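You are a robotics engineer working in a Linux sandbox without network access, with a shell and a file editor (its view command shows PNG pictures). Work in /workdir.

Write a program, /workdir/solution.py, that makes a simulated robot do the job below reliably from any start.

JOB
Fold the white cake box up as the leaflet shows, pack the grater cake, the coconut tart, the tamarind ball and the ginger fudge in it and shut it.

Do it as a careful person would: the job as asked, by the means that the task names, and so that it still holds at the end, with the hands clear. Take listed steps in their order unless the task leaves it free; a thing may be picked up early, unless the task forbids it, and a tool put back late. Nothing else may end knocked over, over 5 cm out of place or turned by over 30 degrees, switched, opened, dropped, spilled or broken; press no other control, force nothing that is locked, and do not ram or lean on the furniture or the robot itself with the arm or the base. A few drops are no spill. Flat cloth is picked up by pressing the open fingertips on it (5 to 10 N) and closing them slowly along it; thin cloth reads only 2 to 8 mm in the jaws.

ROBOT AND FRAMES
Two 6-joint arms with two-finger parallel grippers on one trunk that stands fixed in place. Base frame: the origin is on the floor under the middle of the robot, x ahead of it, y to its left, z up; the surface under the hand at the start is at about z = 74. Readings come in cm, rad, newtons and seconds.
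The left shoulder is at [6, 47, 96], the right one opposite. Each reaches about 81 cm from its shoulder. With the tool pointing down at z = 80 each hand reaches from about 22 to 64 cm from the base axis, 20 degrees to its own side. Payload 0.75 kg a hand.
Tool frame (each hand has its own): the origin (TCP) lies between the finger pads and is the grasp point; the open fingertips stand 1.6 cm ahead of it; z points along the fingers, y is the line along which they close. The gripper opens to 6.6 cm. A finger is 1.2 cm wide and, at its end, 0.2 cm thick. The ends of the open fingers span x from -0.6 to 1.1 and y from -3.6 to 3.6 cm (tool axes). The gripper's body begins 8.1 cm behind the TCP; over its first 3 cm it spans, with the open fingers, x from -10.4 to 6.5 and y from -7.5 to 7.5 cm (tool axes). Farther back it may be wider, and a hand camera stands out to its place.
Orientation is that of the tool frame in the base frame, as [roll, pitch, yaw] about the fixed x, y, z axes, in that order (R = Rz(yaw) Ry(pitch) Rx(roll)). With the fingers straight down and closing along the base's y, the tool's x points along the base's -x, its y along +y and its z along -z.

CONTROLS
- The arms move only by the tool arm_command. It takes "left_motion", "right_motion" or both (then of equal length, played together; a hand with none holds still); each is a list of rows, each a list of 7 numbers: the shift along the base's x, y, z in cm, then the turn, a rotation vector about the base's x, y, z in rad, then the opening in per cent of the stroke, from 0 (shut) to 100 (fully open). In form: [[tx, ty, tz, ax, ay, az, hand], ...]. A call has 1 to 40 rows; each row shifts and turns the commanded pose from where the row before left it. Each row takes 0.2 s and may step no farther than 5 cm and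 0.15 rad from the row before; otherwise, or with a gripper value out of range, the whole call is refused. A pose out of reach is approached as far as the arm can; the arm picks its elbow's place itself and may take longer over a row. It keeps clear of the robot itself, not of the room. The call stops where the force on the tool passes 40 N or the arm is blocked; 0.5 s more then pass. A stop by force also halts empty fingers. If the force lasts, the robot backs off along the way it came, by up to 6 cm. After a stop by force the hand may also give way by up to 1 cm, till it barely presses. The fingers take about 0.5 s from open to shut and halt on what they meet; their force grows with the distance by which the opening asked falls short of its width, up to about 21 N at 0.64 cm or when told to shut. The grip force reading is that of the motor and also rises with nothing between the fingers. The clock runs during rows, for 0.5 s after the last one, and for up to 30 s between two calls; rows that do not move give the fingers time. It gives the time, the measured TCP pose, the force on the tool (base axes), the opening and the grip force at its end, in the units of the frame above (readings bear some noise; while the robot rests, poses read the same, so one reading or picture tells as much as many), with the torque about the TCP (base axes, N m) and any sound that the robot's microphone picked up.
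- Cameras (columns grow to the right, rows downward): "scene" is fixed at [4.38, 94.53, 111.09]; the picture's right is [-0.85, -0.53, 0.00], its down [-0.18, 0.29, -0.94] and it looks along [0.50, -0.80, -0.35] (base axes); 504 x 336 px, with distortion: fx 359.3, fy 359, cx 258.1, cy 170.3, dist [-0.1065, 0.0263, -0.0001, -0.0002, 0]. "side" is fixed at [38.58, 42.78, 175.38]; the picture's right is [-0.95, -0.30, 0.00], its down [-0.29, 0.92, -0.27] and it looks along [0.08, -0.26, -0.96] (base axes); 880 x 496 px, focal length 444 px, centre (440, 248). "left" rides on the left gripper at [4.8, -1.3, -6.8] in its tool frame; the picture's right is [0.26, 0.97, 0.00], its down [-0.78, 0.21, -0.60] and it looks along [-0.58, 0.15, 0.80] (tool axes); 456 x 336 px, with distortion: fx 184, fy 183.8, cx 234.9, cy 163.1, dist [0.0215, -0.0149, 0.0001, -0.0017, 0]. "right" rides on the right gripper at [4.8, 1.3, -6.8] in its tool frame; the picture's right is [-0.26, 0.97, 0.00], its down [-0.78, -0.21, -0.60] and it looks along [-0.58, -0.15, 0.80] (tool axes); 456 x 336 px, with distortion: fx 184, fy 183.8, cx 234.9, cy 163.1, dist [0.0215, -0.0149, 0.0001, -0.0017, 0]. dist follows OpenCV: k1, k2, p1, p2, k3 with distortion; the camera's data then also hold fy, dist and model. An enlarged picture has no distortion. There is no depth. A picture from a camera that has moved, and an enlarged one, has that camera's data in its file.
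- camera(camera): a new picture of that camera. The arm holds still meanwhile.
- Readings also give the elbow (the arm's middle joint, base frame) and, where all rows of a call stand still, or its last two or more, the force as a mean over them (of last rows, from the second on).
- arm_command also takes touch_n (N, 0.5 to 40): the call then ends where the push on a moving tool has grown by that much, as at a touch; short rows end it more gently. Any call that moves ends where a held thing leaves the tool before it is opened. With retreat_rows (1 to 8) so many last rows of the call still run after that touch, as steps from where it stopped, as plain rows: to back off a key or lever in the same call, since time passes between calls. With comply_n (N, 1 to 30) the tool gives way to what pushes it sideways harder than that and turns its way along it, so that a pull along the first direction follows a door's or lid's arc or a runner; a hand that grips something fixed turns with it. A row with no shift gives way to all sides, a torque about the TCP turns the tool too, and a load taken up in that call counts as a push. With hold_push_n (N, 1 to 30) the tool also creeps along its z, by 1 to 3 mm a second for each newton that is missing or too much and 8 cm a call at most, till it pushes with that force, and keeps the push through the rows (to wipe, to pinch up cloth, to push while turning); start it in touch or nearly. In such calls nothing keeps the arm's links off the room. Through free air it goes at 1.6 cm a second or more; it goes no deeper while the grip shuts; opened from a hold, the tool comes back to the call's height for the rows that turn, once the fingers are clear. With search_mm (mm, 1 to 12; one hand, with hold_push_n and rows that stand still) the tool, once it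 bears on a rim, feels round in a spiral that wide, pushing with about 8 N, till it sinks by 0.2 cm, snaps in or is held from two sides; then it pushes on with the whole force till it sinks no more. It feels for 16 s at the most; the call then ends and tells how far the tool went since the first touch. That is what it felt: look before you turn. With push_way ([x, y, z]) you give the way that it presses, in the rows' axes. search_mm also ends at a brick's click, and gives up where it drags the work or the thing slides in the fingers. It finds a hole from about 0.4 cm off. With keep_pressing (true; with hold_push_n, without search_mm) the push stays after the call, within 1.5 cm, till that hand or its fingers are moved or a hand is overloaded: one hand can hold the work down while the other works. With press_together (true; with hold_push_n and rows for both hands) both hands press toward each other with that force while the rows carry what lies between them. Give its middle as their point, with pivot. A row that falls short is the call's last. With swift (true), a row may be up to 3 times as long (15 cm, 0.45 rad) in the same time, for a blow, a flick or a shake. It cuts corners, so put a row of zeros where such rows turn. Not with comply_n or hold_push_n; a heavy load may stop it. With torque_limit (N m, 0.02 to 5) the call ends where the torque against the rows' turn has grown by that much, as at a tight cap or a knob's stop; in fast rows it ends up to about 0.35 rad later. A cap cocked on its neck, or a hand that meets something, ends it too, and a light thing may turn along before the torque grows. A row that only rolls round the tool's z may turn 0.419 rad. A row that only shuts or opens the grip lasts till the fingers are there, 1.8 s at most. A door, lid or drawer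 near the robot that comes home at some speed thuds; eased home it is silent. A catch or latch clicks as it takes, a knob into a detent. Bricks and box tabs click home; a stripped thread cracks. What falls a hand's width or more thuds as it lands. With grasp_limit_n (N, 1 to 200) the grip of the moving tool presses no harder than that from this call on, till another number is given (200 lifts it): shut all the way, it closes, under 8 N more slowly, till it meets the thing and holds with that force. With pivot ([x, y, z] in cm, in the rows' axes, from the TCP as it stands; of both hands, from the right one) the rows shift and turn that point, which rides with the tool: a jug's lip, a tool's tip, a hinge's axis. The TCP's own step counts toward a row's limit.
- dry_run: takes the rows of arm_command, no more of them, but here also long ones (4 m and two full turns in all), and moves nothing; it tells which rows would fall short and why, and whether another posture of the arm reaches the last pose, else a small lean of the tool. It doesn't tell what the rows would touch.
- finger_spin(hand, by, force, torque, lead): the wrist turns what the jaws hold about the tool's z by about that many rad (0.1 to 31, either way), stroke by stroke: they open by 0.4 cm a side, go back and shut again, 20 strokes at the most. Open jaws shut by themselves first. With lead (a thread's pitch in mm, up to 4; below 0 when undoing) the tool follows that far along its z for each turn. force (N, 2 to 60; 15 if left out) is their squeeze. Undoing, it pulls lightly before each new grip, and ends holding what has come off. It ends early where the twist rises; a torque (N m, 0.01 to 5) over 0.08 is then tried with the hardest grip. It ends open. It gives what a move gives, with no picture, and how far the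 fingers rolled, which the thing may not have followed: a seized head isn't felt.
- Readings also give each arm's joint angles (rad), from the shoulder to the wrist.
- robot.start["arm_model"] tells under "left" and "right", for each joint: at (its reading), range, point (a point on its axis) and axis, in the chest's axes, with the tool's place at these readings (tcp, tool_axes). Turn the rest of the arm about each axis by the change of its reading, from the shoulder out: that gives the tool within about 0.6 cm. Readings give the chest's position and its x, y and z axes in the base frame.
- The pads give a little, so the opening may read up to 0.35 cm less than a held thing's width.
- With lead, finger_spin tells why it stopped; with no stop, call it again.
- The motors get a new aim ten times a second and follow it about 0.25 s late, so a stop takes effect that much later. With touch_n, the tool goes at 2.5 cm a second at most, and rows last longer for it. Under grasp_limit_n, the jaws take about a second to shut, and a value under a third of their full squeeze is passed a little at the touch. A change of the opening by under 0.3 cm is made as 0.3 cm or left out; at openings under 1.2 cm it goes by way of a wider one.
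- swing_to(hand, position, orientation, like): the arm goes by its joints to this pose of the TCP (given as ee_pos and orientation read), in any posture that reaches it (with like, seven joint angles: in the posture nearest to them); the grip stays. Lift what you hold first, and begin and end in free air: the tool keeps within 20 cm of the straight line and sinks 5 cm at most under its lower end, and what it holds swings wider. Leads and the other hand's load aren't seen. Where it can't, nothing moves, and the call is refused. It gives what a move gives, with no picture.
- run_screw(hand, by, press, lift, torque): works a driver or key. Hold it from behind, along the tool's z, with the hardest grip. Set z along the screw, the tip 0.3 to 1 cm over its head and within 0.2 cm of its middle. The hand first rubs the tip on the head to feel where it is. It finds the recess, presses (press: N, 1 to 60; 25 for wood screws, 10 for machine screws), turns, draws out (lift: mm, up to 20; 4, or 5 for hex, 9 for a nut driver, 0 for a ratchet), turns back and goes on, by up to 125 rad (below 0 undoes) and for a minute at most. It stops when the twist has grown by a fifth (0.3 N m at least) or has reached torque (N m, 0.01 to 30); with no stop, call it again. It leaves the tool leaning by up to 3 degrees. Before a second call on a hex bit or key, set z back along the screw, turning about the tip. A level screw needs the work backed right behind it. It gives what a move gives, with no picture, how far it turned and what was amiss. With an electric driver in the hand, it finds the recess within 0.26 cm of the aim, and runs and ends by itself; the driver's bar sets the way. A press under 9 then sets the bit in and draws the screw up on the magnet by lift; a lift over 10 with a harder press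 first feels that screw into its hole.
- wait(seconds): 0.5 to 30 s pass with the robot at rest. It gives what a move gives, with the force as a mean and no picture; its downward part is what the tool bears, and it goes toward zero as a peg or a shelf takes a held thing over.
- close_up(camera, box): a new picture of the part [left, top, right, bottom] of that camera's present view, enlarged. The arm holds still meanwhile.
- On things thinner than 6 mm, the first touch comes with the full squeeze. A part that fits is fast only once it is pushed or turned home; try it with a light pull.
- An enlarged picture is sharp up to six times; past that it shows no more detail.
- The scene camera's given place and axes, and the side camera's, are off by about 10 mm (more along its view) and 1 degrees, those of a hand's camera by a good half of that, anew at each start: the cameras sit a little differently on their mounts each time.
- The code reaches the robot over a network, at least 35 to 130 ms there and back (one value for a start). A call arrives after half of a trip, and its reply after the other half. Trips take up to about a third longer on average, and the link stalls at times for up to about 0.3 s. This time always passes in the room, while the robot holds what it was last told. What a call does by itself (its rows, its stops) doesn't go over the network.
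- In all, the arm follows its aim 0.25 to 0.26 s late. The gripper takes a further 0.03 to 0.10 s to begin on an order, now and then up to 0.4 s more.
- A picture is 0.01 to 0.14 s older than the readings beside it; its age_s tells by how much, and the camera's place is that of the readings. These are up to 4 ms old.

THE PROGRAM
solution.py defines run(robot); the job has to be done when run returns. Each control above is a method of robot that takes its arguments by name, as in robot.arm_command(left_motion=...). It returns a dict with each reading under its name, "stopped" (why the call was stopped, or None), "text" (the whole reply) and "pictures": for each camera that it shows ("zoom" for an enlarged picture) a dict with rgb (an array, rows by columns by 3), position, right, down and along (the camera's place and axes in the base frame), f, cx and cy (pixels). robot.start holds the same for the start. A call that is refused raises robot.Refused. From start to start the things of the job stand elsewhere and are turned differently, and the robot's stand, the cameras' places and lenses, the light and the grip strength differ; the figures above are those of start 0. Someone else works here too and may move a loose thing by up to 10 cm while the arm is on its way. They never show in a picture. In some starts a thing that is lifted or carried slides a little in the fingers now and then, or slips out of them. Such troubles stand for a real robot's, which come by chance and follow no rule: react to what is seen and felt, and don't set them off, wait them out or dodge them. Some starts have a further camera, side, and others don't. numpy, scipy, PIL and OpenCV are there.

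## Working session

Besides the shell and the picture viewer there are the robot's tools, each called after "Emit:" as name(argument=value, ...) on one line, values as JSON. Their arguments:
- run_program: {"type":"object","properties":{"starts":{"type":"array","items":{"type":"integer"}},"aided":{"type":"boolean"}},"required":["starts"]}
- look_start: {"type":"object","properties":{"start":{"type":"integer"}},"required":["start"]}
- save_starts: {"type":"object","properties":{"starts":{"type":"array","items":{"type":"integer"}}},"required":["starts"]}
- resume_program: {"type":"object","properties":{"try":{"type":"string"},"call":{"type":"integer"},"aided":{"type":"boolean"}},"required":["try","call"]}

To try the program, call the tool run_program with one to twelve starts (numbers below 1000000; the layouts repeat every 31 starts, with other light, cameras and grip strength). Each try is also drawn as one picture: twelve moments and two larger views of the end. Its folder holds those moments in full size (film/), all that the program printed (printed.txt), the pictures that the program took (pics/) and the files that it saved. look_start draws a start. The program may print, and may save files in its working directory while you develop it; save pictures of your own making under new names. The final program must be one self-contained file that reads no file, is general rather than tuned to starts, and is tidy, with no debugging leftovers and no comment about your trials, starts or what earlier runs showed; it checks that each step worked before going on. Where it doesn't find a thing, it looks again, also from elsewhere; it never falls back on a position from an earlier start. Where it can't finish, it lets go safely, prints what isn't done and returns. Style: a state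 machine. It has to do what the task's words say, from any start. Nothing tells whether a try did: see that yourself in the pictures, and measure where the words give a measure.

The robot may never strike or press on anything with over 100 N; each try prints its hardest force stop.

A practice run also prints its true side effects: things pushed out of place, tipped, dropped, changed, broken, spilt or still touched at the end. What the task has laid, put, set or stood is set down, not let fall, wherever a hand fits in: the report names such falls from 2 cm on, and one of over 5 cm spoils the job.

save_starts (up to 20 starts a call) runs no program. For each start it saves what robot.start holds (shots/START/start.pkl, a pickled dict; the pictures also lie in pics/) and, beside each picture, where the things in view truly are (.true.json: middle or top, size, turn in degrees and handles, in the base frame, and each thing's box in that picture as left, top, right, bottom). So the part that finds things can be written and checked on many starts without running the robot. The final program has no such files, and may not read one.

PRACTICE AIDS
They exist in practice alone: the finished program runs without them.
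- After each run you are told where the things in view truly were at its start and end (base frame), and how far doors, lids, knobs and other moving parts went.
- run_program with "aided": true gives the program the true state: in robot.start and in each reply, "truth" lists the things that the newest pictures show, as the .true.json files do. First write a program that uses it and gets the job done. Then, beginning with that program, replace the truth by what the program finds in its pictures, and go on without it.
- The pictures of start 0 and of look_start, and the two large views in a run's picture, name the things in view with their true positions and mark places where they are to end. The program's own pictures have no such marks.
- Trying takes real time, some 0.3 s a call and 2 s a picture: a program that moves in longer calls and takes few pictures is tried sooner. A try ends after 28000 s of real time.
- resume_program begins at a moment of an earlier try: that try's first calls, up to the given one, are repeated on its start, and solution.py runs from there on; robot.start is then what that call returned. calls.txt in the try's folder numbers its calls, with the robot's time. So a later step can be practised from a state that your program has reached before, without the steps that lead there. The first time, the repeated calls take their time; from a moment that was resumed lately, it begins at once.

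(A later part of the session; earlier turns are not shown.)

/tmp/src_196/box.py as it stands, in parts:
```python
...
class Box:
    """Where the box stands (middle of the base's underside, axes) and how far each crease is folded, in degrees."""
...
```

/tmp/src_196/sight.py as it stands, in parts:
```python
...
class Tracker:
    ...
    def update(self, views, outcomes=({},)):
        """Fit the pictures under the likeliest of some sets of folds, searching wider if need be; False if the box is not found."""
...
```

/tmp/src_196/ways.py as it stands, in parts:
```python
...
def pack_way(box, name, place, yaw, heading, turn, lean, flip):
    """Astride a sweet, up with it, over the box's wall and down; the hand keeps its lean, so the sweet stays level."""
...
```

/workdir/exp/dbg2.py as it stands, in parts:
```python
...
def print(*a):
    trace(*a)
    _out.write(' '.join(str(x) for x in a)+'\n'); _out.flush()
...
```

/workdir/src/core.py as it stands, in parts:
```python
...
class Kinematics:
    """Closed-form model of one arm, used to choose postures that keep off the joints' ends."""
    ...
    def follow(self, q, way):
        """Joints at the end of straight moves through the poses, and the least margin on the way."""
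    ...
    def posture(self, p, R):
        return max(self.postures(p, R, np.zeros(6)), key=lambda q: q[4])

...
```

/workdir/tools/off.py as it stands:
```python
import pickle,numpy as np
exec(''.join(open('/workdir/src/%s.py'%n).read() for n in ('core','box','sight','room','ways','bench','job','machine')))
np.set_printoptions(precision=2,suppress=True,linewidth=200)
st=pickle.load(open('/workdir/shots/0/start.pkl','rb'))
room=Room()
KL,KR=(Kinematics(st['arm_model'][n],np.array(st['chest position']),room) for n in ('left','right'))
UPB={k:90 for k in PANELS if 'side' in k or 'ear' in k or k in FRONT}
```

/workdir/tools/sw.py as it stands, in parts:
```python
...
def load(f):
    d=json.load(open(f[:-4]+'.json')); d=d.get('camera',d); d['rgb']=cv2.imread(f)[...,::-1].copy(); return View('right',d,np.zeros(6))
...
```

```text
truly, at the start (base frame, cm): white cake box middle [55.5, 33.6, 74.1], turned 9.0 degrees; grater cake middle [49.6, -5.7, 75.5], turned -141.0 degrees; white cake box inside top [55.5, 33.7, 74.3], turned 9.0 degrees; coconut tart middle [43.1, -10.4, 75.4], turned -145.0 degrees; tamarind ball middle [54.4, -12.6, 75.7], turned -145.0 degrees; ginger fudge middle [47.9, -17.2, 75.4], turned -65.0 degrees; white cake box left front ear middle [46.8, 20.8, 74.1], turned to -0.0 degrees (shut 90.0, open 0.0); white cake box left side middle [45.0, 31.9, 74.1], turned to 0.0 degrees (shut 90.0, open 0.0); white cake box front wall middle [57.3, 22.6, 74.1], turned to -0.0 degrees (shut 90.0, open 0.0); white cake box wall top middle [57.7, 19.8, 74.1], turned to -0.0 degrees (shut 90.0, open 0.0); white cake box inner wall middle [58.2, 17.1, 74.1], turned to 0.0 degrees (shut 90.0, open 0.0); white cake box left back ear middle [43.3, 42.8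, 74.1], turned to 0.0 degrees (shut 90.0, open 0.0); cooling tray middle [48.8, -11.5, 74.6], turned -145.0 degrees; white cake box back wall middle [53.8, 44.5, 74.1], turned to -0.0 degrees (shut 90.0, open 0.0); white cake box right front ear middle [67.8, 24.1, 74.1], turned to -0.0 degrees (shut 90.0, open 0.0); white cake box right side middle [66.0, 35.2, 74.1], turned to 0.0 degrees (shut 90.0, open 0.0)
truly, at the end (base frame, cm): white cake box middle [37.1, 11.6, 74.1], turned -11.0 degrees; white cake box inside top [37.2, 11.8, 74.3], turned -11.0 degrees; white cake box left back ear middle [33.4, 20.9, 76.6], turned to 89.5 degrees (shut 90.0, open 0.0); cooling tray middle [49.1, -11.0, 74.6], turned -146.0 degrees; white cake box back wall middle [38.8, 20.2, 76.6], turned to 87.6 degrees (shut 90.0, open 0.0); white cake box wall top middle [35.5, 3.4, 79.1], turned to 84.8 degrees (shut 90.0, open 0.0); white cake box front wall middle [35.5, 3.1, 76.6], turned to 89.4 degrees (shut 90.0, open 0.0); white cake box inner wall middle [35.6, 3.8, 76.7], turned to 94.4 degrees (shut 90.0, open 0.0); white cake box lid flap middle [35.7, 4.3, 76.4], turned to 85.0 degrees (shut 90.0, open 0.0); white cake box lid middle [37.3, 12.3, 78.7], turned to 94.7 degrees (shut 90.0, open 0.0); white cake box left lid wing middle [30.1, 13.5, 76.8], turned to 102.0 degrees (shut 90.0, open 0.0); white cake box left side middle [29.1, 13.2, 76.6], turned to 89.6 degrees (shut 90.0, open 0.0); white cake box right lid wing middle [44.4, 10.7, 76.8], turned to 102.0 degrees (shut 90.0, open 0.0); white cake box right side middle [45.2, 10.1, 76.6], turned to 89.6 degrees (shut 90.0, open 0.0)
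truly, parts that move: white cake box left front ear turns from 90 (shut) to 0 (open) degrees: -0 at the start, -34.7 to 158.5 on the way, 89.6 at the end; white cake box left side turns from 90 (shut) to 0 (open) degrees: 0 at the start, 0 to 149.9 on the way, 89.6 at the end; white cake box front wall turns from 90 (shut) to 0 (open) degrees: -0 at the start, -3.8 to 90.9 on the way, 89.4 at the end; white cake box wall top turns from 90 (shut) to 0 (open) degrees: -0 at the start, -3 to 97 on the way, 84.8 at the end; white cake box inner wall turns from 90 (shut) to 0 (open) degrees: 0 at the start, -7.7 to 106.9 on the way, 94.4 at the end; white cake box left back ear turns from 90 (shut) to 0 (open) degrees: 0 at the start, -35.2 to 155.9 on the way, 89.5 at the end; white cake box back wall turns from 90 (shut) to 0 (open) degrees: -0 at the start, -2.7 to 90.5 on the way, 87.6 at the end; white cake box right front ear turns from 90 (shut) to 0 (open) degrees: -0 at the start, -23.5 to 159.3 on the way, 89.6 at the end

start 111: the program ran to its end; ended at 1018 s after 602 calls; force stops 0; side effects: none; picture: runs/197_start111/film.png
truly, at the start (base frame, cm): white cake box middle [52.9, 35.3, 74.1], turned -8.0 degrees; grater cake middle [52.9, 2.2, 75.5], turned -160.0 degrees; white cake box inside top [53.0, 35.5, 74.3], turned -8.0 degrees; coconut tart middle [45.2, 0.1, 75.4], turned -164.0 degrees; tamarind ball middle [55.2, -5.9, 75.7], turned -164.0 degrees; ginger fudge middle [47.5, -8.0, 75.4], turned -84.0 degrees; white cake box left front ear middle [40.9, 25.7, 74.1], turned to -0.0 degrees (shut 90.0, open 0.0); white cake box left side middle [42.4, 36.8, 74.1], turned to 0.0 degrees (shut 90.0, open 0.0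); white cake box front wall middle [51.4, 24.3, 74.1], turned to -0.0 degrees (shut 90.0, open 0.0); white cake box wall top middle [51.0, 21.5, 74.1], turned to -0.0 degrees (shut 90.0, open 0.0); white cake box inner wall middle [50.6, 18.8, 74.1], turned to 0.0 degrees (shut 90.0, open 0.0); white cake box left back ear middle [44.0, 47.8, 74.1], turned to 0.0 degrees (shut 90.0, open 0.0); white cake box right front ear middle [61.8, 22.7, 74.1], turned to -0.0 degrees (shut 90.0, open 0.0); white cake box right side middle [63.5, 33.8, 74.1], turned to 0.0 degrees (shut 90.0, open 0.0); white cake box back wall middle [54.5, 46.3, 74.1], turned to -0.0 degrees (shut 90.0, open 0.0); white cake box right back ear middle [65.0, 44.8, 74.1], turned to 0.0 degrees (shut 90.0, open 0.0)
truly, at the end (base frame, cm): white cake box middle [40.7, 18.0, 74.1], turned -12.0 degrees; grater cake middle [44.3, 18.8, 75.4], turned -103.0 degrees; coconut tart middle [37.1, 16.1, 75.3], turned -136.0 degrees; tamarind ball middle [43.1, 13.9, 75.6], turned -106.0 degrees; ginger fudge middle [38.2, 22.0, 75.3], turned -102.0 degrees; white cake box left back ear middle [37.2, 27.3, 76.6], turned to 89.4 degrees (shut 90.0, open 0.0); white cake box back wall middle [42.5, 26.6, 76.6], turned to 87.6 degrees (shut 90.0, open 0.0); white cake box left lid wing middle [33.7, 20.0, 76.8], turned to 102.1 degrees (shut 90.0, open 0.0); white cake box lid middle [40.9, 18.7, 78.7], turned to 94.7 degrees (shut 90.0, open 0.0); white cake box left side middle [32.7, 19.7, 76.6], turned to 89.6 degrees (shut 90.0, open 0.0); white cake box right back ear middle [47.8, 25.1, 76.6], turned to 89.4 degrees (shut 90.0, open 0.0); cooling tray middle [49.5, -3.5, 74.6], turned -164.0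 degrees; white cake box right lid wing middle [48.0, 17.0, 76.8], turned to 102.1 degrees (shut 90.0, open 0.0); white cake box right side middle [48.7, 16.4, 76.6], turned to 89.6 degrees (shut 90.0, open 0.0); white cake box wall top middle [39.0, 9.9, 79.1], turned to 85.0 degrees (shut 90.0, open 0.0); white cake box left front ear middle [33.9, 11.0, 76.6], turned to 89.6 degrees (shut 90.0, open 0.0)
truly, parts that move: white cake box left front ear turns from 90 (shut) to 0 (open) degrees: -0 at the start, -29.7 to 159.8 on the way, 89.6 at the end; white cake box left side turns from 90 (shut) to 0 (open) degrees: 0 at the start, 0 to 148.7 on the way, 89.6 at the end; white cake box front wall turns from 90 (shut) to 0 (open) degrees: -0 at the start, -1.5 to 90.9 on the way, 89.4 at the end; white cake box wall top turns from 90 (shut) to 0 (open) degrees: -0 at the start, -6.2 to 97.6 on the way, 85 at the end; white cake box inner wall turns from 90 (shut) to 0 (open) degrees: 0 at the start, -6.7 to 108 on the way, 94.1 at the end; white cake box left back ear turns from 90 (shut) to 0 (open) degrees: 0 at the start, -30.3 to 158.6 on the way, 89.4 at the end; white cake box right front ear turns from 90 (shut) to 0 (open) degrees: -0 at the start, -29.4 to 162.2 on the way, 89.6 at the end; white cake box right side turns from 90 (shut) to 0 (open) degrees: 0 at the start, 0 to 148.8 on the way, 89.6 at the end

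start 112: the program ran to its end; ended at 1040 s after 673 calls; force stops 0; side effects: none; picture: runs/197_start112/film.png
truly, at the start (base frame, cm): white cake box middle [54.5, 26.5, 74.1], turned -25.0 degrees; grater cake middle [52.3, -13.0, 75.5], turned 70.0 degrees; white cake box inside top [54.5, 26.7, 74.3], turned -25.0 degrees; coconut tart middle [55.6, -5.7, 75.4], turned 66.0 degrees; tamarind ball middle [44.7, -9.6, 75.7], turned 66.0 degrees; ginger fudge middle [47.9, -2.3, 75.4], turned 146.0 degrees; white cake box left front ear middle [40.1, 20.8, 74.1], turned to -0.0 degrees (shut 90.0, open 0.0); white cake box left side middle [44.8, 31.0, 74.1], turned to 0.0 degrees (shut 90.0, open 0.0); white cake box front wall middle [49.8, 16.4, 74.1], turned to -0.0 degrees (shut 90.0, open 0.0); white cake box wall top middle [48.6, 13.9, 74.1], turned to -0.0 degrees (shut 90.0, open 0.0); white cake box inner wall middle [47.5, 11.4, 74.1], turned to 0.0 degrees (shut 90.0, open 0.0); white cake box left back ear middle [49.5, 41.0, 74.1], turned to 0.0 degrees (shut 90.0, open 0.0); white cake box right front ear middle [59.4, 11.9, 74.1], turned to -0.0 degrees (shut 90.0, open 0.0); white cake box back wall middle [59.1, 36.6, 74.1], turned to -0.0 degrees (shut 90.0, open 0.0); cooling tray middle [50.1, -7.6, 74.6], turned 66.0 degrees; white cake box right side middle [64.1, 22.1, 74.1], turned to 0.0 degrees (shut 90.0, open 0.0)
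truly, at the end (base frame, cm): white cake box middle [37.2, 15.2, 74.1], turned -12.0 degrees; white cake box inside top [37.2, 15.4, 74.3], turned -12.0 degrees; white cake box left back ear middle [33.6, 24.5, 76.6], turned to 89.5 degrees (shut 90.0, open 0.0); white cake box back wall middle [39.0, 23.8, 76.6], turned to 87.6 degrees (shut 90.0, open 0.0); cooling tray middle [50.0, -8.0, 74.6], turned 66.0 degrees; white cake box lid middle [37.3, 15.9, 78.7], turned to 94.7 degrees (shut 90.0, open 0.0); white cake box left lid wing middle [30.1, 17.2, 76.8], turned to 102.0 degrees (shut 90.0, open 0.0); white cake box left side middle [29.2, 16.9, 76.6], turned to 89.6 degrees (shut 90.0, open 0.0); white cake box wall top middle [35.4, 7.0, 79.1], turned to 87.4 degrees (shut 90.0, open 0.0); white cake box front wall middle [35.3, 6.7, 76.6], turned to 89.4 degrees (shut 90.0, open 0.0); white cake box inner wall middle [35.5, 7.4, 76.7], turned to 91.7 degrees (shut 90.0, open 0.0); white cake box right lid wing middle [44.4, 14.1, 76.8], turned to 102.1 degrees (shut 90.0, open 0.0); white cake box lid flap middle [35.6, 7.9, 76.4], turned to 85.0 degrees (shut 90.0, open 0.0); white cake box right side middle [45.1, 13.5, 76.6], turned to 89.8 degrees (shut 90.0, open 0.0); white cake box left front ear middle [30.3, 8.2, 76.6], turned to 89.6 degrees (shut 90.0, open 0.0)
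truly, parts that move: white cake box left front ear turns from 90 (shut) to 0 (open) degrees: -0 at the start, -33 to 157.3 on the way, 89.6 at the end; white cake box left side turns from 90 (shut) to 0 (open) degrees: 0 at the start, 0 to 149.6 on the way, 89.6 at the end; white cake box front wall turns from 90 (shut) to 0 (open) degrees: -0 at the start, -8.1 to 90.7 on the way, 89.4 at the end; white cake box wall top turns from 90 (shut) to 0 (open) degrees: -0 at the start, -3 to 97.5 on the way, 87.4 at the end; white cake box inner wall turns from 90 (shut) to 0 (open) degrees: 0 at the start, -12 to 108.9 on the way, 91.7 at the end; white cake box left back ear turns from 90 (shut) to 0 (open) degrees: 0 at the start, -33.5 to 157.6 on the way, 89.5 at the end; white cake box right front ear turns from 90 (shut) to 0 (open) degrees: -0 at the start, -35.7 to 156 on the way, 89.6 at the end; white cake box back wall turns from 90 (shut) to 0 (open) degrees: -0 at the start, -2.7 to 90.5 on the way, 87.6 at the end

start 113: the program ran to its end; ended at 1131 s after 720 calls; force stops 0; side effects: none; picture: runs/197_start113/film.png
truly, at the start (base frame, cm): white cake box middle [46.2, 29.8, 74.1], turned -17.0 degrees; grater cake middle [48.1, -5.2, 75.5], turned -138.0 degrees; white cake box inside top [46.3, 29.9, 74.3], turned -17.0 degrees; coconut tart middle [41.9, -10.1, 75.4], turned -142.0 degrees; tamarind ball middle [53.4, -11.7, 75.7], turned -142.0 degrees; ginger fudge middle [47.1, -16.7, 75.4], turned -62.0 degrees; cooling tray middle [47.6, -10.9, 74.6], turned -142.0 degrees; white cake box left front ear middle [32.8, 22.2, 74.1], turned to -0.0 degrees (shut 90.0, open 0.0); white cake box inner wall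 middle [41.3, 13.9, 74.1], turned to 0.0 degrees (shut 90.0, open 0.0); white cake box wall top middle [42.1, 16.5, 74.1], turned to -0.0 degrees (shut 90.0, open 0.0); white cake box front wall middle [42.9, 19.2, 74.1], turned to -0.0 degrees (shut 90.0, open 0.0); white cake box left side middle [36.1, 32.9, 74.1], turned to 0.0 degrees (shut 90.0, open 0.0); white cake box right front ear middle [53.0, 15.9, 74.1], turned to -0.0 degrees (shut 90.0, open 0.0); white cake box right side middle [56.4, 26.6, 74.1], turned to 0.0 degrees (shut 90.0, open 0.0); white cake box left back ear middle [39.4, 43.5, 74.1], turned to 0.0 degrees (shut 90.0, open 0.0); white cake box back wall middle [49.5, 40.4, 74.1], turned to -0.0 degrees (shut 90.0, open 0.0)
truly, at the end (base frame, cm): white cake box middle [36.2, 12.6, 74.1], turned -13.0 degrees; white cake box inside top [36.3, 12.7, 74.3], turned -13.0 degrees; cooling tray middle [47.0, -10.0, 74.6], turned -142.0 degrees; white cake box left back ear middle [32.8, 21.9, 76.6], turned to 89.4 degrees (shut 90.0, open 0.0); white cake box back wall middle [38.2, 21.1, 76.6], turned to 87.6 degrees (shut 90.0, open 0.0); white cake box wall top middle [34.4, 4.4, 79.1], turned to 84.7 degrees (shut 90.0, open 0.0); white cake box front wall middle [34.3, 4.1, 76.6], turned to 89.4 degrees (shut 90.0, open 0.0); white cake box inner wall middle [34.5, 4.8, 76.7], turned to 94.5 degrees (shut 90.0, open 0.0); white cake box lid middle [36.4, 13.3, 78.7], turned to 94.7 degrees (shut 90.0, open 0.0); white cake box left lid wing middle [29.2, 14.6, 76.8], turned to 101.9 degrees (shut 90.0, open 0.0); white cake box lid flap middle [34.6, 5.2, 76.4], turned to 85.0 degrees (shut 90.0, open 0.0); white cake box left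 side middle [28.3, 14.4, 76.6], turned to 89.7 degrees (shut 90.0, open 0.0); white cake box right lid wing middle [43.5, 11.4, 76.8], turned to 101.9 degrees (shut 90.0, open 0.0); white cake box right side middle [44.2, 10.8, 76.6], turned to 89.6 degrees (shut 90.0, open 0.0); leaflet middle [75.1, 27.2, 87.3], turned -109.0 degrees
truly, parts that move: white cake box left front ear turns from 90 (shut) to 0 (open) degrees: -0 at the start, -27.9 to 157.7 on the way, 89.6 at the end; white cake box inner wall turns from 90 (shut) to 0 (open) degrees: 0 at the start, -2.6 to 108.3 on the way, 94.5 at the end; white cake box wall top turns from 90 (shut) to 0 (open) degrees: -0 at the start, -6.4 to 96.3 on the way, 84.7 at the end; white cake box front wall turns from 90 (shut) to 0 (open) degrees: -0 at the start, -2.8 to 91.2 on the way, 89.4 at the end; white cake box left side turns from 90 (shut) to 0 (open) degrees: 0 at the start, 0 to 148.3 on the way, 89.7 at the end; white cake box right front ear turns from 90 (shut) to 0 (open) degrees: -0 at the start, -27.4 to 159.3 on the way, 89.6 at the end; white cake box right side turns from 90 (shut) to 0 (open) degrees: 0 at the start, 0 to 147.7 on the way, 89.6 at the end; white cake box left back ear turns from 90 (shut) to 0 (open) degrees: 0 at the start, -28.4 to 156.2 on the way, 89.4 at the end

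start 115: the program ran to its end; ended at 1030 s after 666 calls; force stops 0; side effects: none; picture: runs/197_start115/film.png
truly, at the start (base frame, cm): white cake box middle [51.6, 23.3, 74.1], turned 17.0 degrees; grater cake middle [52.7, -9.0, 75.5], turned -104.0 degrees; white cake box inside top [51.6, 23.5, 74.3], turned 17.0 degrees; coconut tart middle [50.3, -16.7, 75.4], turned -108.0 degrees; tamarind ball middle [60.7, -11.6, 75.7], turned -108.0 degrees; ginger fudge middle [58.3, -19.2, 75.4], turned -28.0 degrees; white cake box left side middle [41.5, 20.1, 74.1], turned to 0.0 degrees (shut 90.0, open 0.0); white cake box left front ear middle [44.9, 9.4, 74.1], turned to -0.0 degrees (shut 90.0, open 0.0); white cake box left back ear middle [38.2, 30.7, 74.1], turned to 0.0 degrees (shut 90.0, open 0.0); white cake box front wall middle [55.0, 12.7, 74.1], turned to -0.0 degrees (shut 90.0, open 0.0); white cake box back wall middle [48.3, 33.9, 74.1], turned to -0.0 degrees (shut 90.0, open 0.0); white cake box left lid wing middle [35.9, 41.5, 74.1], turned to 0.0 degrees (shut 90.0, open 0.0); white cake box wall top middle [55.8, 10.1, 74.1], turned to -0.0 degrees (shut 90.0, open 0.0); cooling tray middle [55.5, -14.1, 74.6], turned -108.0 degrees; white cake box inner wall middle [56.6, 7.4, 74.1], turned to 0.0 degrees (shut 90.0, open 0.0); white cake box lid middle [45.1, 44.1, 74.1], turned to 0.0 degrees (shut 90.0, open 0.0)
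truly, at the end (base frame, cm): white cake box middle [39.1, 10.5, 74.1], turned -14.0 degrees; grater cake middle [42.8, 12.3, 75.4], turned -102.0 degrees; white cake box inside top [39.1, 10.6, 74.3], turned -14.0 degrees; coconut tart middle [35.9, 7.9, 75.3], turned -82.0 degrees; tamarind ball middle [41.4, 6.9, 75.6], turned -81.0 degrees; ginger fudge middle [36.7, 13.7, 75.3], turned -13.0 degrees; white cake box wall top middle [37.1, 2.3, 79.1], turned to 85.7 degrees (shut 90.0, open 0.0); white cake box left back ear middle [35.8, 19.9, 76.6], turned to 89.4 degrees (shut 90.0, open 0.0); white cake box front wall middle [37.0, 2.0, 76.6], turned to 89.4 degrees (shut 90.0, open 0.0); white cake box right front ear middle [42.2, 1.1, 76.6], turned to 89.6 degrees (shut 90.0, open 0.0); white cake box inner wall middle [37.2, 2.7, 76.7], turned to 93.4 degrees (shut 90.0, open 0.0); white cake box back wall middle [41.1, 19.0, 76.6], turned to 87.6 degrees (shut 90.0, open 0.0); white cake box lid flap middle [37.3, 3.2, 76.4], turned to 85.0 degrees (shut 90.0, open 0.0); white cake box left front ear middle [32.0, 3.6, 76.6], turned to 89.6 degrees (shut 90.0, open 0.0); cooling tray middle [55.5, -14.1, 74.6], turned -108.0 degrees; white cake box right back ear middle [46.3, 17.3, 76.6], turned to 89.4 degrees (shut 90.0, open 0.0)
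truly, parts that move: white cake box left side turns from 90 (shut) to 0 (open) degrees: 0 at the start, 0 to 148.2 on the way, 89.6 at the end; white cake box left front ear turns from 90 (shut) to 0 (open) degrees: -0 at the start, -27.8 to 156.5 on the way, 89.6 at the end; white cake box left back ear turns from 90 (shut) to 0 (open) degrees: 0 at the start, -27.8 to 158 on the way, 89.4 at the end; white cake box front wall turns from 90 (shut) to 0 (open) degrees: -0 at the start, -5.5 to 90.7 on the way, 89.4 at the end; white cake box back wall turns from 90 (shut) to 0 (open) degrees: -0 at the start, -2.7 to 90.5 on the way, 87.6 at the end; white cake box left lid wing turns from 90 (shut) to 0 (open) degrees: 0 at the start, 0 to 172 on the way, 102 at the end; white cake box wall top turns from 90 (shut) to 0 (open) degrees: -0 at the start, -1.5 to 97.1 on the way, 85.7 at the end; white cake box inner wall turns from 90 (shut) to 0 (open) degrees: 0 at the start, -4.3 to 108.2 on the way, 93.4 at the end

start 116: the program ran to its end; ended at 1020 s after 614 calls; force stops 0; side effects: none; picture: runs/197_start116/film.png
truly, at the start (base frame, cm): white cake box middle [39.2, 32.2, 74.1], turned -6.0 degrees; grater cake middle [45.0, 2.1, 75.5], turned -174.0 degrees; white cake box inside top [39.2, 32.3, 74.3], turned -6.0 degrees; coconut tart middle [37.0, 1.8, 75.4], turned -178.0 degrees; tamarind ball middle [45.3, -6.3, 75.7], turned -178.0 degrees; ginger fudge middle [37.3, -6.6, 75.4], turned -98.0 degrees; cooling tray middle [41.2, -2.3, 74.6], turned -178.0 degrees; white cake box right back ear middle [51.0, 42.0, 74.1], turned to 0.0 degrees (shut 90.0, open 0.0); white cake box back wall middle [40.4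, 43.2, 74.1], turned to -0.0 degrees (shut 90.0, open 0.0); white cake box right side middle [49.8, 31.0, 74.1], turned to 0.0 degrees (shut 90.0, open 0.0); white cake box right lid wing middle [51.2, 53.0, 74.1], turned to 0.0 degrees (shut 90.0, open 0.0); white cake box lid middle [41.6, 53.8, 74.1], turned to 0.0 degrees (shut 90.0, open 0.0); white cake box left back ear middle [29.9, 44.3, 74.1], turned to 0.0 degrees (shut 90.0, open 0.0); white cake box left side middle [28.7, 33.3, 74.1], turned to 0.0 degrees (shut 90.0, open 0.0); white cake box front wall middle [38.0, 21.1, 74.1], turned to -0.0 degrees (shut 90.0, open 0.0); white cake box right front ear middle [48.5, 19.8, 74.1], turned to -0.0 degrees (shut 90.0, open 0.0)
truly, at the end (base frame, cm): white cake box middle [35.9, 20.5, 74.1], turned -12.0 degrees; grater cake middle [39.5, 21.9, 75.4], turned -101.0 degrees; white cake box inside top [35.9, 20.6, 74.3], turned -12.0 degrees; coconut tart middle [32.2, 18.0, 75.3], turned -152.0 degrees; tamarind ball middle [38.7, 16.9, 75.6], turned -150.0 degrees; ginger fudge middle [33.5, 24.2, 75.3], turned -101.0 degrees; white cake box left back ear middle [32.3, 29.7, 76.6], turned to 89.5 degrees (shut 90.0, open 0.0); white cake box back wall middle [37.7, 29.0, 76.6], turned to 87.6 degrees (shut 90.0, open 0.0); white cake box lid middle [36.0, 21.2, 78.7], turned to 94.7 degrees (shut 90.0, open 0.0); white cake box right back ear middle [42.9, 27.5, 76.6], turned to 89.4 degrees (shut 90.0, open 0.0); white cake box left lid wing middle [28.7, 22.4, 76.8], turned to 98.8 degrees (shut 90.0, open 0.0); white cake box left side middle [27.9, 22.1, 76.6], turned to 89.6 degrees (shut 90.0, open 0.0); cooling tray middle [41.5, -1.7, 74.6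], turned -177.0 degrees; white cake box right lid wing middle [43.1, 19.4, 76.8], turned to 102.0 degrees (shut 90.0, open 0.0); white cake box right side middle [43.9, 18.8, 76.6], turned to 89.7 degrees (shut 90.0, open 0.0); white cake box wall top middle [34.2, 12.3, 79.1], turned to 89.2 degrees (shut 90.0, open 0.0)
truly, parts that move: white cake box right back ear turns from 90 (shut) to 0 (open) degrees: 0 at the start, -27.8 to 158.9 on the way, 89.4 at the end; white cake box back wall turns from 90 (shut) to 0 (open) degrees: -0 at the start, -2.7 to 90.5 on the way, 87.6 at the end; white cake box right side turns from 90 (shut) to 0 (open) degrees: 0 at the start, 0 to 148.2 on the way, 89.7 at the end; white cake box right lid wing turns from 90 (shut) to 0 (open) degrees: 0 at the start, 0 to 172 on the way, 102 at the end; white cake box lid turns from 90 (shut) to 0 (open) degrees: 0 at the start, -5.5 to 94.7 on the way, 94.7 at the end; white cake box left back ear turns from 90 (shut) to 0 (open) degrees: 0 at the start, -27.8 to 157.6 on the way, 89.5 at the end; white cake box left side turns from 90 (shut) to 0 (open) degrees: 0 at the start, 0 to 147.8 on the way, 89.6 at the end; white cake box front wall turns from 90 (shut) to 0 (open) degrees: -0 at the start, -7.3 to 90.9 on the way, 89.4 at the end
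```

```bash
cd /workdir; python3 tools/rep.py 12; for r in $(ls -d runs/* | tail -12); do head -1 $r/out.txt | tr -d '\n'; done
```

```text
197_start104 sv tray pl pl pl 79:lid=18/17 tf 130:Sr=89/88 156:Sl=88/88 180:El=91/86 194:Er=89/88 soft c 239:FEr=88/87 265:FEl=90/87 289:lf=50/46 312:roll=90/90 seat c 355:Wr [raise_wing right lid wing: stopped in row 2 (left hand): the force on the tool passed its limit at 40 N (the r] 374:Wr=104/103 c 417:Wl=104/103 446:flap=71/63 back c p p p p 562:chk c 579:shut=92/94 tray [The box is folded, packed and shut.]
197_start107 sv tray pl pl 75:lid=17/17 tf 130:Sr=86/87 157:Sl=90/89 184:El=87/86 200:Er=89/88 soft c 250:FEr=88/88 279:FEl=89/87 308:lf=49/46 332:roll=89/90 seat c 382:Wr=104/103 c 428:Wl=105/103 460:flap=62/61 back c p [pack grater cake: the fingers came down on something] p p p p 601:chk c 621:shut=94/94 tray [The box is folded, packed and shut.]
197_start111 sv tray pl 58:lid=16/17 tf 110:Sr=89/88 136:Sl=90/89 160:El=87/88 175:Er=89/88 soft c 220:FEr=89/89 247:FEl=90/88 272:lf=48/46 295:roll=89/90 seat c 338:Wr=104/103 c 381:Wl=105/103 412:flap=60/61 back c seek p p p p 531:chk c 548:shut=94/94 tray [The box is folded, packed and shut.]
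197_start112 sv tray pl 65:lid=15/17 tf 122:Sr=89/89 149:Sl=90/89 176:El=86/87 193:Er=88/88 soft c 243:FEr=87/86 273:FEl=89/86 304:lf=49/46 330:roll=89/90 seat c 380:Wr=104/103 c 427:Wl=104/103 462:flap=60/60 back c p p p p 590:chk c 610:shut=94/94 tray [The box is folded, packed and shut.]
197_start113 sv tray pl pl 75:lid=14/15 tf 131:Sr=87/88 158:Sl=89/88 185:El=85/86 201:Er=88/88 soft c 251:FEr=83/86 280:FEr=94/92 309:FEl=88/87 337:lf=50/47 362:roll=88/90 seat c 411:Wr=104/103 c 456:Wl=104/103 488:flap=49/58 back c p p p [pack tamarind ball: stopped in row 8 (right hand): the held thing left the tool; the commanded pose is now the] seek p p 640:chk c 659:shut=94/94 tray [The box is folded, packed and shut.]
197_start115 sv pl 46:lid=18/17 tf 104:Sr=88/89 133:Sl=89/88 160:El=87/87 178:Er=87/86 soft c 230:FEr=80/87 259:FEr=93/92 289:FEl=88/86 319:lf=50/46 344:roll=90/90 seat c 395:Wr=105/103 c 440:Wl=104/103 472:flap=62/60 back c p p p p 604:chk c 623:shut=95/94 [The box is folded, packed and shut.]
197_start116 sv tray pl pl 68:lid=17/17 tf 117:Sr=88/88 142:Sl=89/88 166:El=87/87 181:Er=88/87 soft c 225:FEr=83/87 251:FEl=88/87 277:lf=49/47 298:roll=89/90 seat c 339:Wr=104/103 c 379:Wl=101/99 409:flap=71/62 back c p p p p 524:chk c 543:shut=93/94 tray tray [The box is folded, packed and shut.]
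197_start93 sv pl 45:lid=17/17 tf 104:Sr=88/88 131:Sl=89/88 158:El=85/86 174:Er=88/88 soft c 225:FEr=87/86 254:FEl=89/87 282:lf [lift_front: the right hand did not get to its pose] 306:lf=49/46 330:roll=50/? [roll_front: the box is not where it was] 365:roll=15/13 [roll_front: the inner wall slipped away] c 403:lf=46/46 429:roll=14/? [roll_front: the front wall fell back] c 461:lf=41/41 485:roll=85/13 [roll_front: the inner wall slipped away] c 524:lf=41/42 549:roll=17/? [roll_front: the inner wall slipped away] c 587:lf=43/44 612:roll=15/? [roll_front: the inner wall slipped away] c 650:lf [Gave up at lift_front: the box is not folded, the sweets are not all packed, the lid is not shut.]
197_start96 sv tray pl pl 69:lid=16/17 tf 121:Sr=87/86 145:Sl=91/89 169:El=86/86 184:Er=89/88 soft c 228:FEr=84/86 254:FEl=78/87 282:FEl=93/92 306:lf=50/47 330:roll=89/90 seat c 374:Wr=104/103 c 414:Wl=104/103 443:flap=58/60 back c p p p p 557:chk c 573:shut=94/95 tray [The box is folded, packed and shut.]
197_start97 sv pl pl 58:lid=16/17 tf 117:Sr=88/88 145:Sl=90/89 172:El=86/87 188:Er=88/88 soft c 238:FEr=89/87 266:FEl=89/87 296:lf=48/46 321:roll=90/90 seat c 371:Wr=104/103 c 416:Wl=105/103 448:flap=56/58 back c p p p p [pack ginger fudge: the ginger fudge is not in the hand] seek p [pack ginger fudge: stopped in row 14 (right hand): the held thing left the tool; the commanded pose is now the] seek p 622:chk c 642:shut=88/94 [The box is folded, packed and shut.]
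197_start98 sv tray pl pl pl pl pl pl pl pl pl pl 187:lid=16/17 tf 244:Sr=90/90 272:Sl=91/90 299:El=87/88 316:Er=88/87 soft c 367:FEr=87/87 396:FEl=90/88 424:lf=48/46 449:roll=90/90 seat c 498:Wr=103/103 c 542:Wl=105/103 574:flap=58/58 back c p p p p 701:chk c 720:shut=94/94 tray [The box is folded, packed and shut.]
197_start99 sv tray pl 56:lid=16/17 tf 107:Sr=86/86 133:Sl=94/94 157:El=87/86 171:Er=88/88 soft c 213:FEr=87/88 239:FEl=89/87 266:lf=48/46 289:roll=89/90 seat c 332:Wr=104/103 c 372:Wl=104/103 401:flap=54/59 back c p p p [pack tamarind ball: no way for the right arm] p [pack tamarind ball: no way for the right arm] p [pack tamarind ball: no way for the right arm] p [pack tamarind ball: no way for the right arm] p [pack tamarind ball: no way for the right arm] p [pack tamarind ball: no way for the right arm] p [Gave up at pack: the sweets are not all packed, the lid is not shut.]
 cams ['scene'] cams ['scene', 'side'] cams ['scene'] cams ['scene', 'side'] cams ['scene', 'side'] cams ['scene', 'side'] cams ['scene'] cams ['scene', 'side'] cams ['scene'] cams ['scene', 'side'] cams ['scene', 'side'] cams ['scene']
```

```bash
cd /workdir && awk '/ pack coconut/{c=1} c' runs/197_start99/out.txt | cut -c1-140 | head -12; cat > tools/st.py <<'E'
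exec(open('/workdir/tools/off.py').read())
import sys,glob,zlib,base64
def state(run,n):
    S=pickle.load(open(glob.glob('/workdir/runs/%s*/states.pkl'%run)[0],'rb')); st=pickle.loads(zlib.decompress(base64.b64decode(S[n])))
    vars(room).update(st['room']); ks={}
    for h,k in (('left',24),('right',30)):
        ks[h]=Kinematics(st['start']['arm_model'][h],np.array(st['start']['chest position']),room); ks[h].errors=st['errors'][k:k+6]
    return st,Box(*st['box']),ks
E
n=$(grep -m1 "pack tamarind ball t" runs/197_start99/out.txt | cut -d' ' -f1); python3 - <<E
exec(open('/workdir/tools/st.py').read())
st,box,ks=state('197_start99',$n); k=ks['right']; sw=st['own']['sweets']; print(box.origin,box.yaw,sw,st['own']['tray'],room.corner)
name='tamarind ball'
for v in ((50,0,0,0),(50,0,16,0),(50,0,26,0),(50,0,26,1),(80,0,16,1)):
    poses=pack_way(box,name,*sw[name],*v); q=k.posture(*poses[0][:2]); print(v,[round(k.follow(q,poses[:i+1])[1],2) for i in range(len(poses))])
E
```

```text
462 pack coconut tart t775
      see 465 tart [0.2 0.9] 0
      r [50, 0, 26, 1] m0.21
      see 469 ball [ 6.2 25. ] 0 fudge [1.7 1.3] -43 tart [0.3 0.9] 0
   476 0.82 0.2s (35.8 7.8 -15) d[0.  0.7 0.1] 1 Rwing=98/?
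      width 4.46
480 pack tamarind ball t805
pack tamarind ball: no way for the right arm
   486 0.87 0.1s (35.7 7.7 -16) d[-0.   0.6  0.1] -0 Rwing=98/103
486 pack tamarind ball t814
pack tamarind ball: no way for the right arm
   492 0.87 0.1s (35.7 7.7 -16) d[-0.   0.6  0.1] -0
[35.82  7.76 74.  ] -15.442363564779471 {'grater cake': (array([39.43,  9.01, 74.31]), 0), 'coconut tart': (array([32.15,  5.76, 74.3 ]), 0), 'tamarind ball': (array([53.21, 11.88, 74.35]), 0), 'ginger fudge': (array([51.95, -4.36, 74.35]), 104)} [array([ 52. , -11.1,  74. ]), np.float64(65.69999999999999)] [ 30. -33.]
(50, 0, 0, 0) [np.float64(-5.12), np.float64(-5.12), np.float64(-5.12), np.float64(-5.12), np.float64(-5.12), np.float64(-5.12), np.float64(-5.12), np.float64(-5.12), np.float64(-5.12)]
(50, 0, 16, 0) [np.float64(-3.17), np.float64(-3.17), np.float64(-3.17), np.float64(-3.17), np.float64(-3.17), np.float64(-3.17), np.float64(-3.17), np.float64(-3.17), np.float64(-3.17)]
(50, 0, 26, 0) [np.float64(-2.0), np.float64(-2.0), np.float64(-2.0), np.float64(-2.0), np.float64(-2.0), np.float64(-2.0), np.float64(-2.0), np.float64(-2.0), np.float64(-2.0)]
(50, 0, 26, 1) [np.float64(-2.01), np.float64(-2.01), np.float64(-2.01), np.float64(-2.01), np.float64(-2.01), np.float64(-2.01), np.float64(-2.01), np.float64(-2.01), np.float64(-2.01)]
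(80, 0, 16, 1) [np.float64(-3.44), np.float64(-3.44), np.float64(-3.44), np.float64(-3.44), np.float64(-3.44), np.float64(-3.44), np.float64(-3.44), np.float64(-3.44), np.float64(-3.44)]
```

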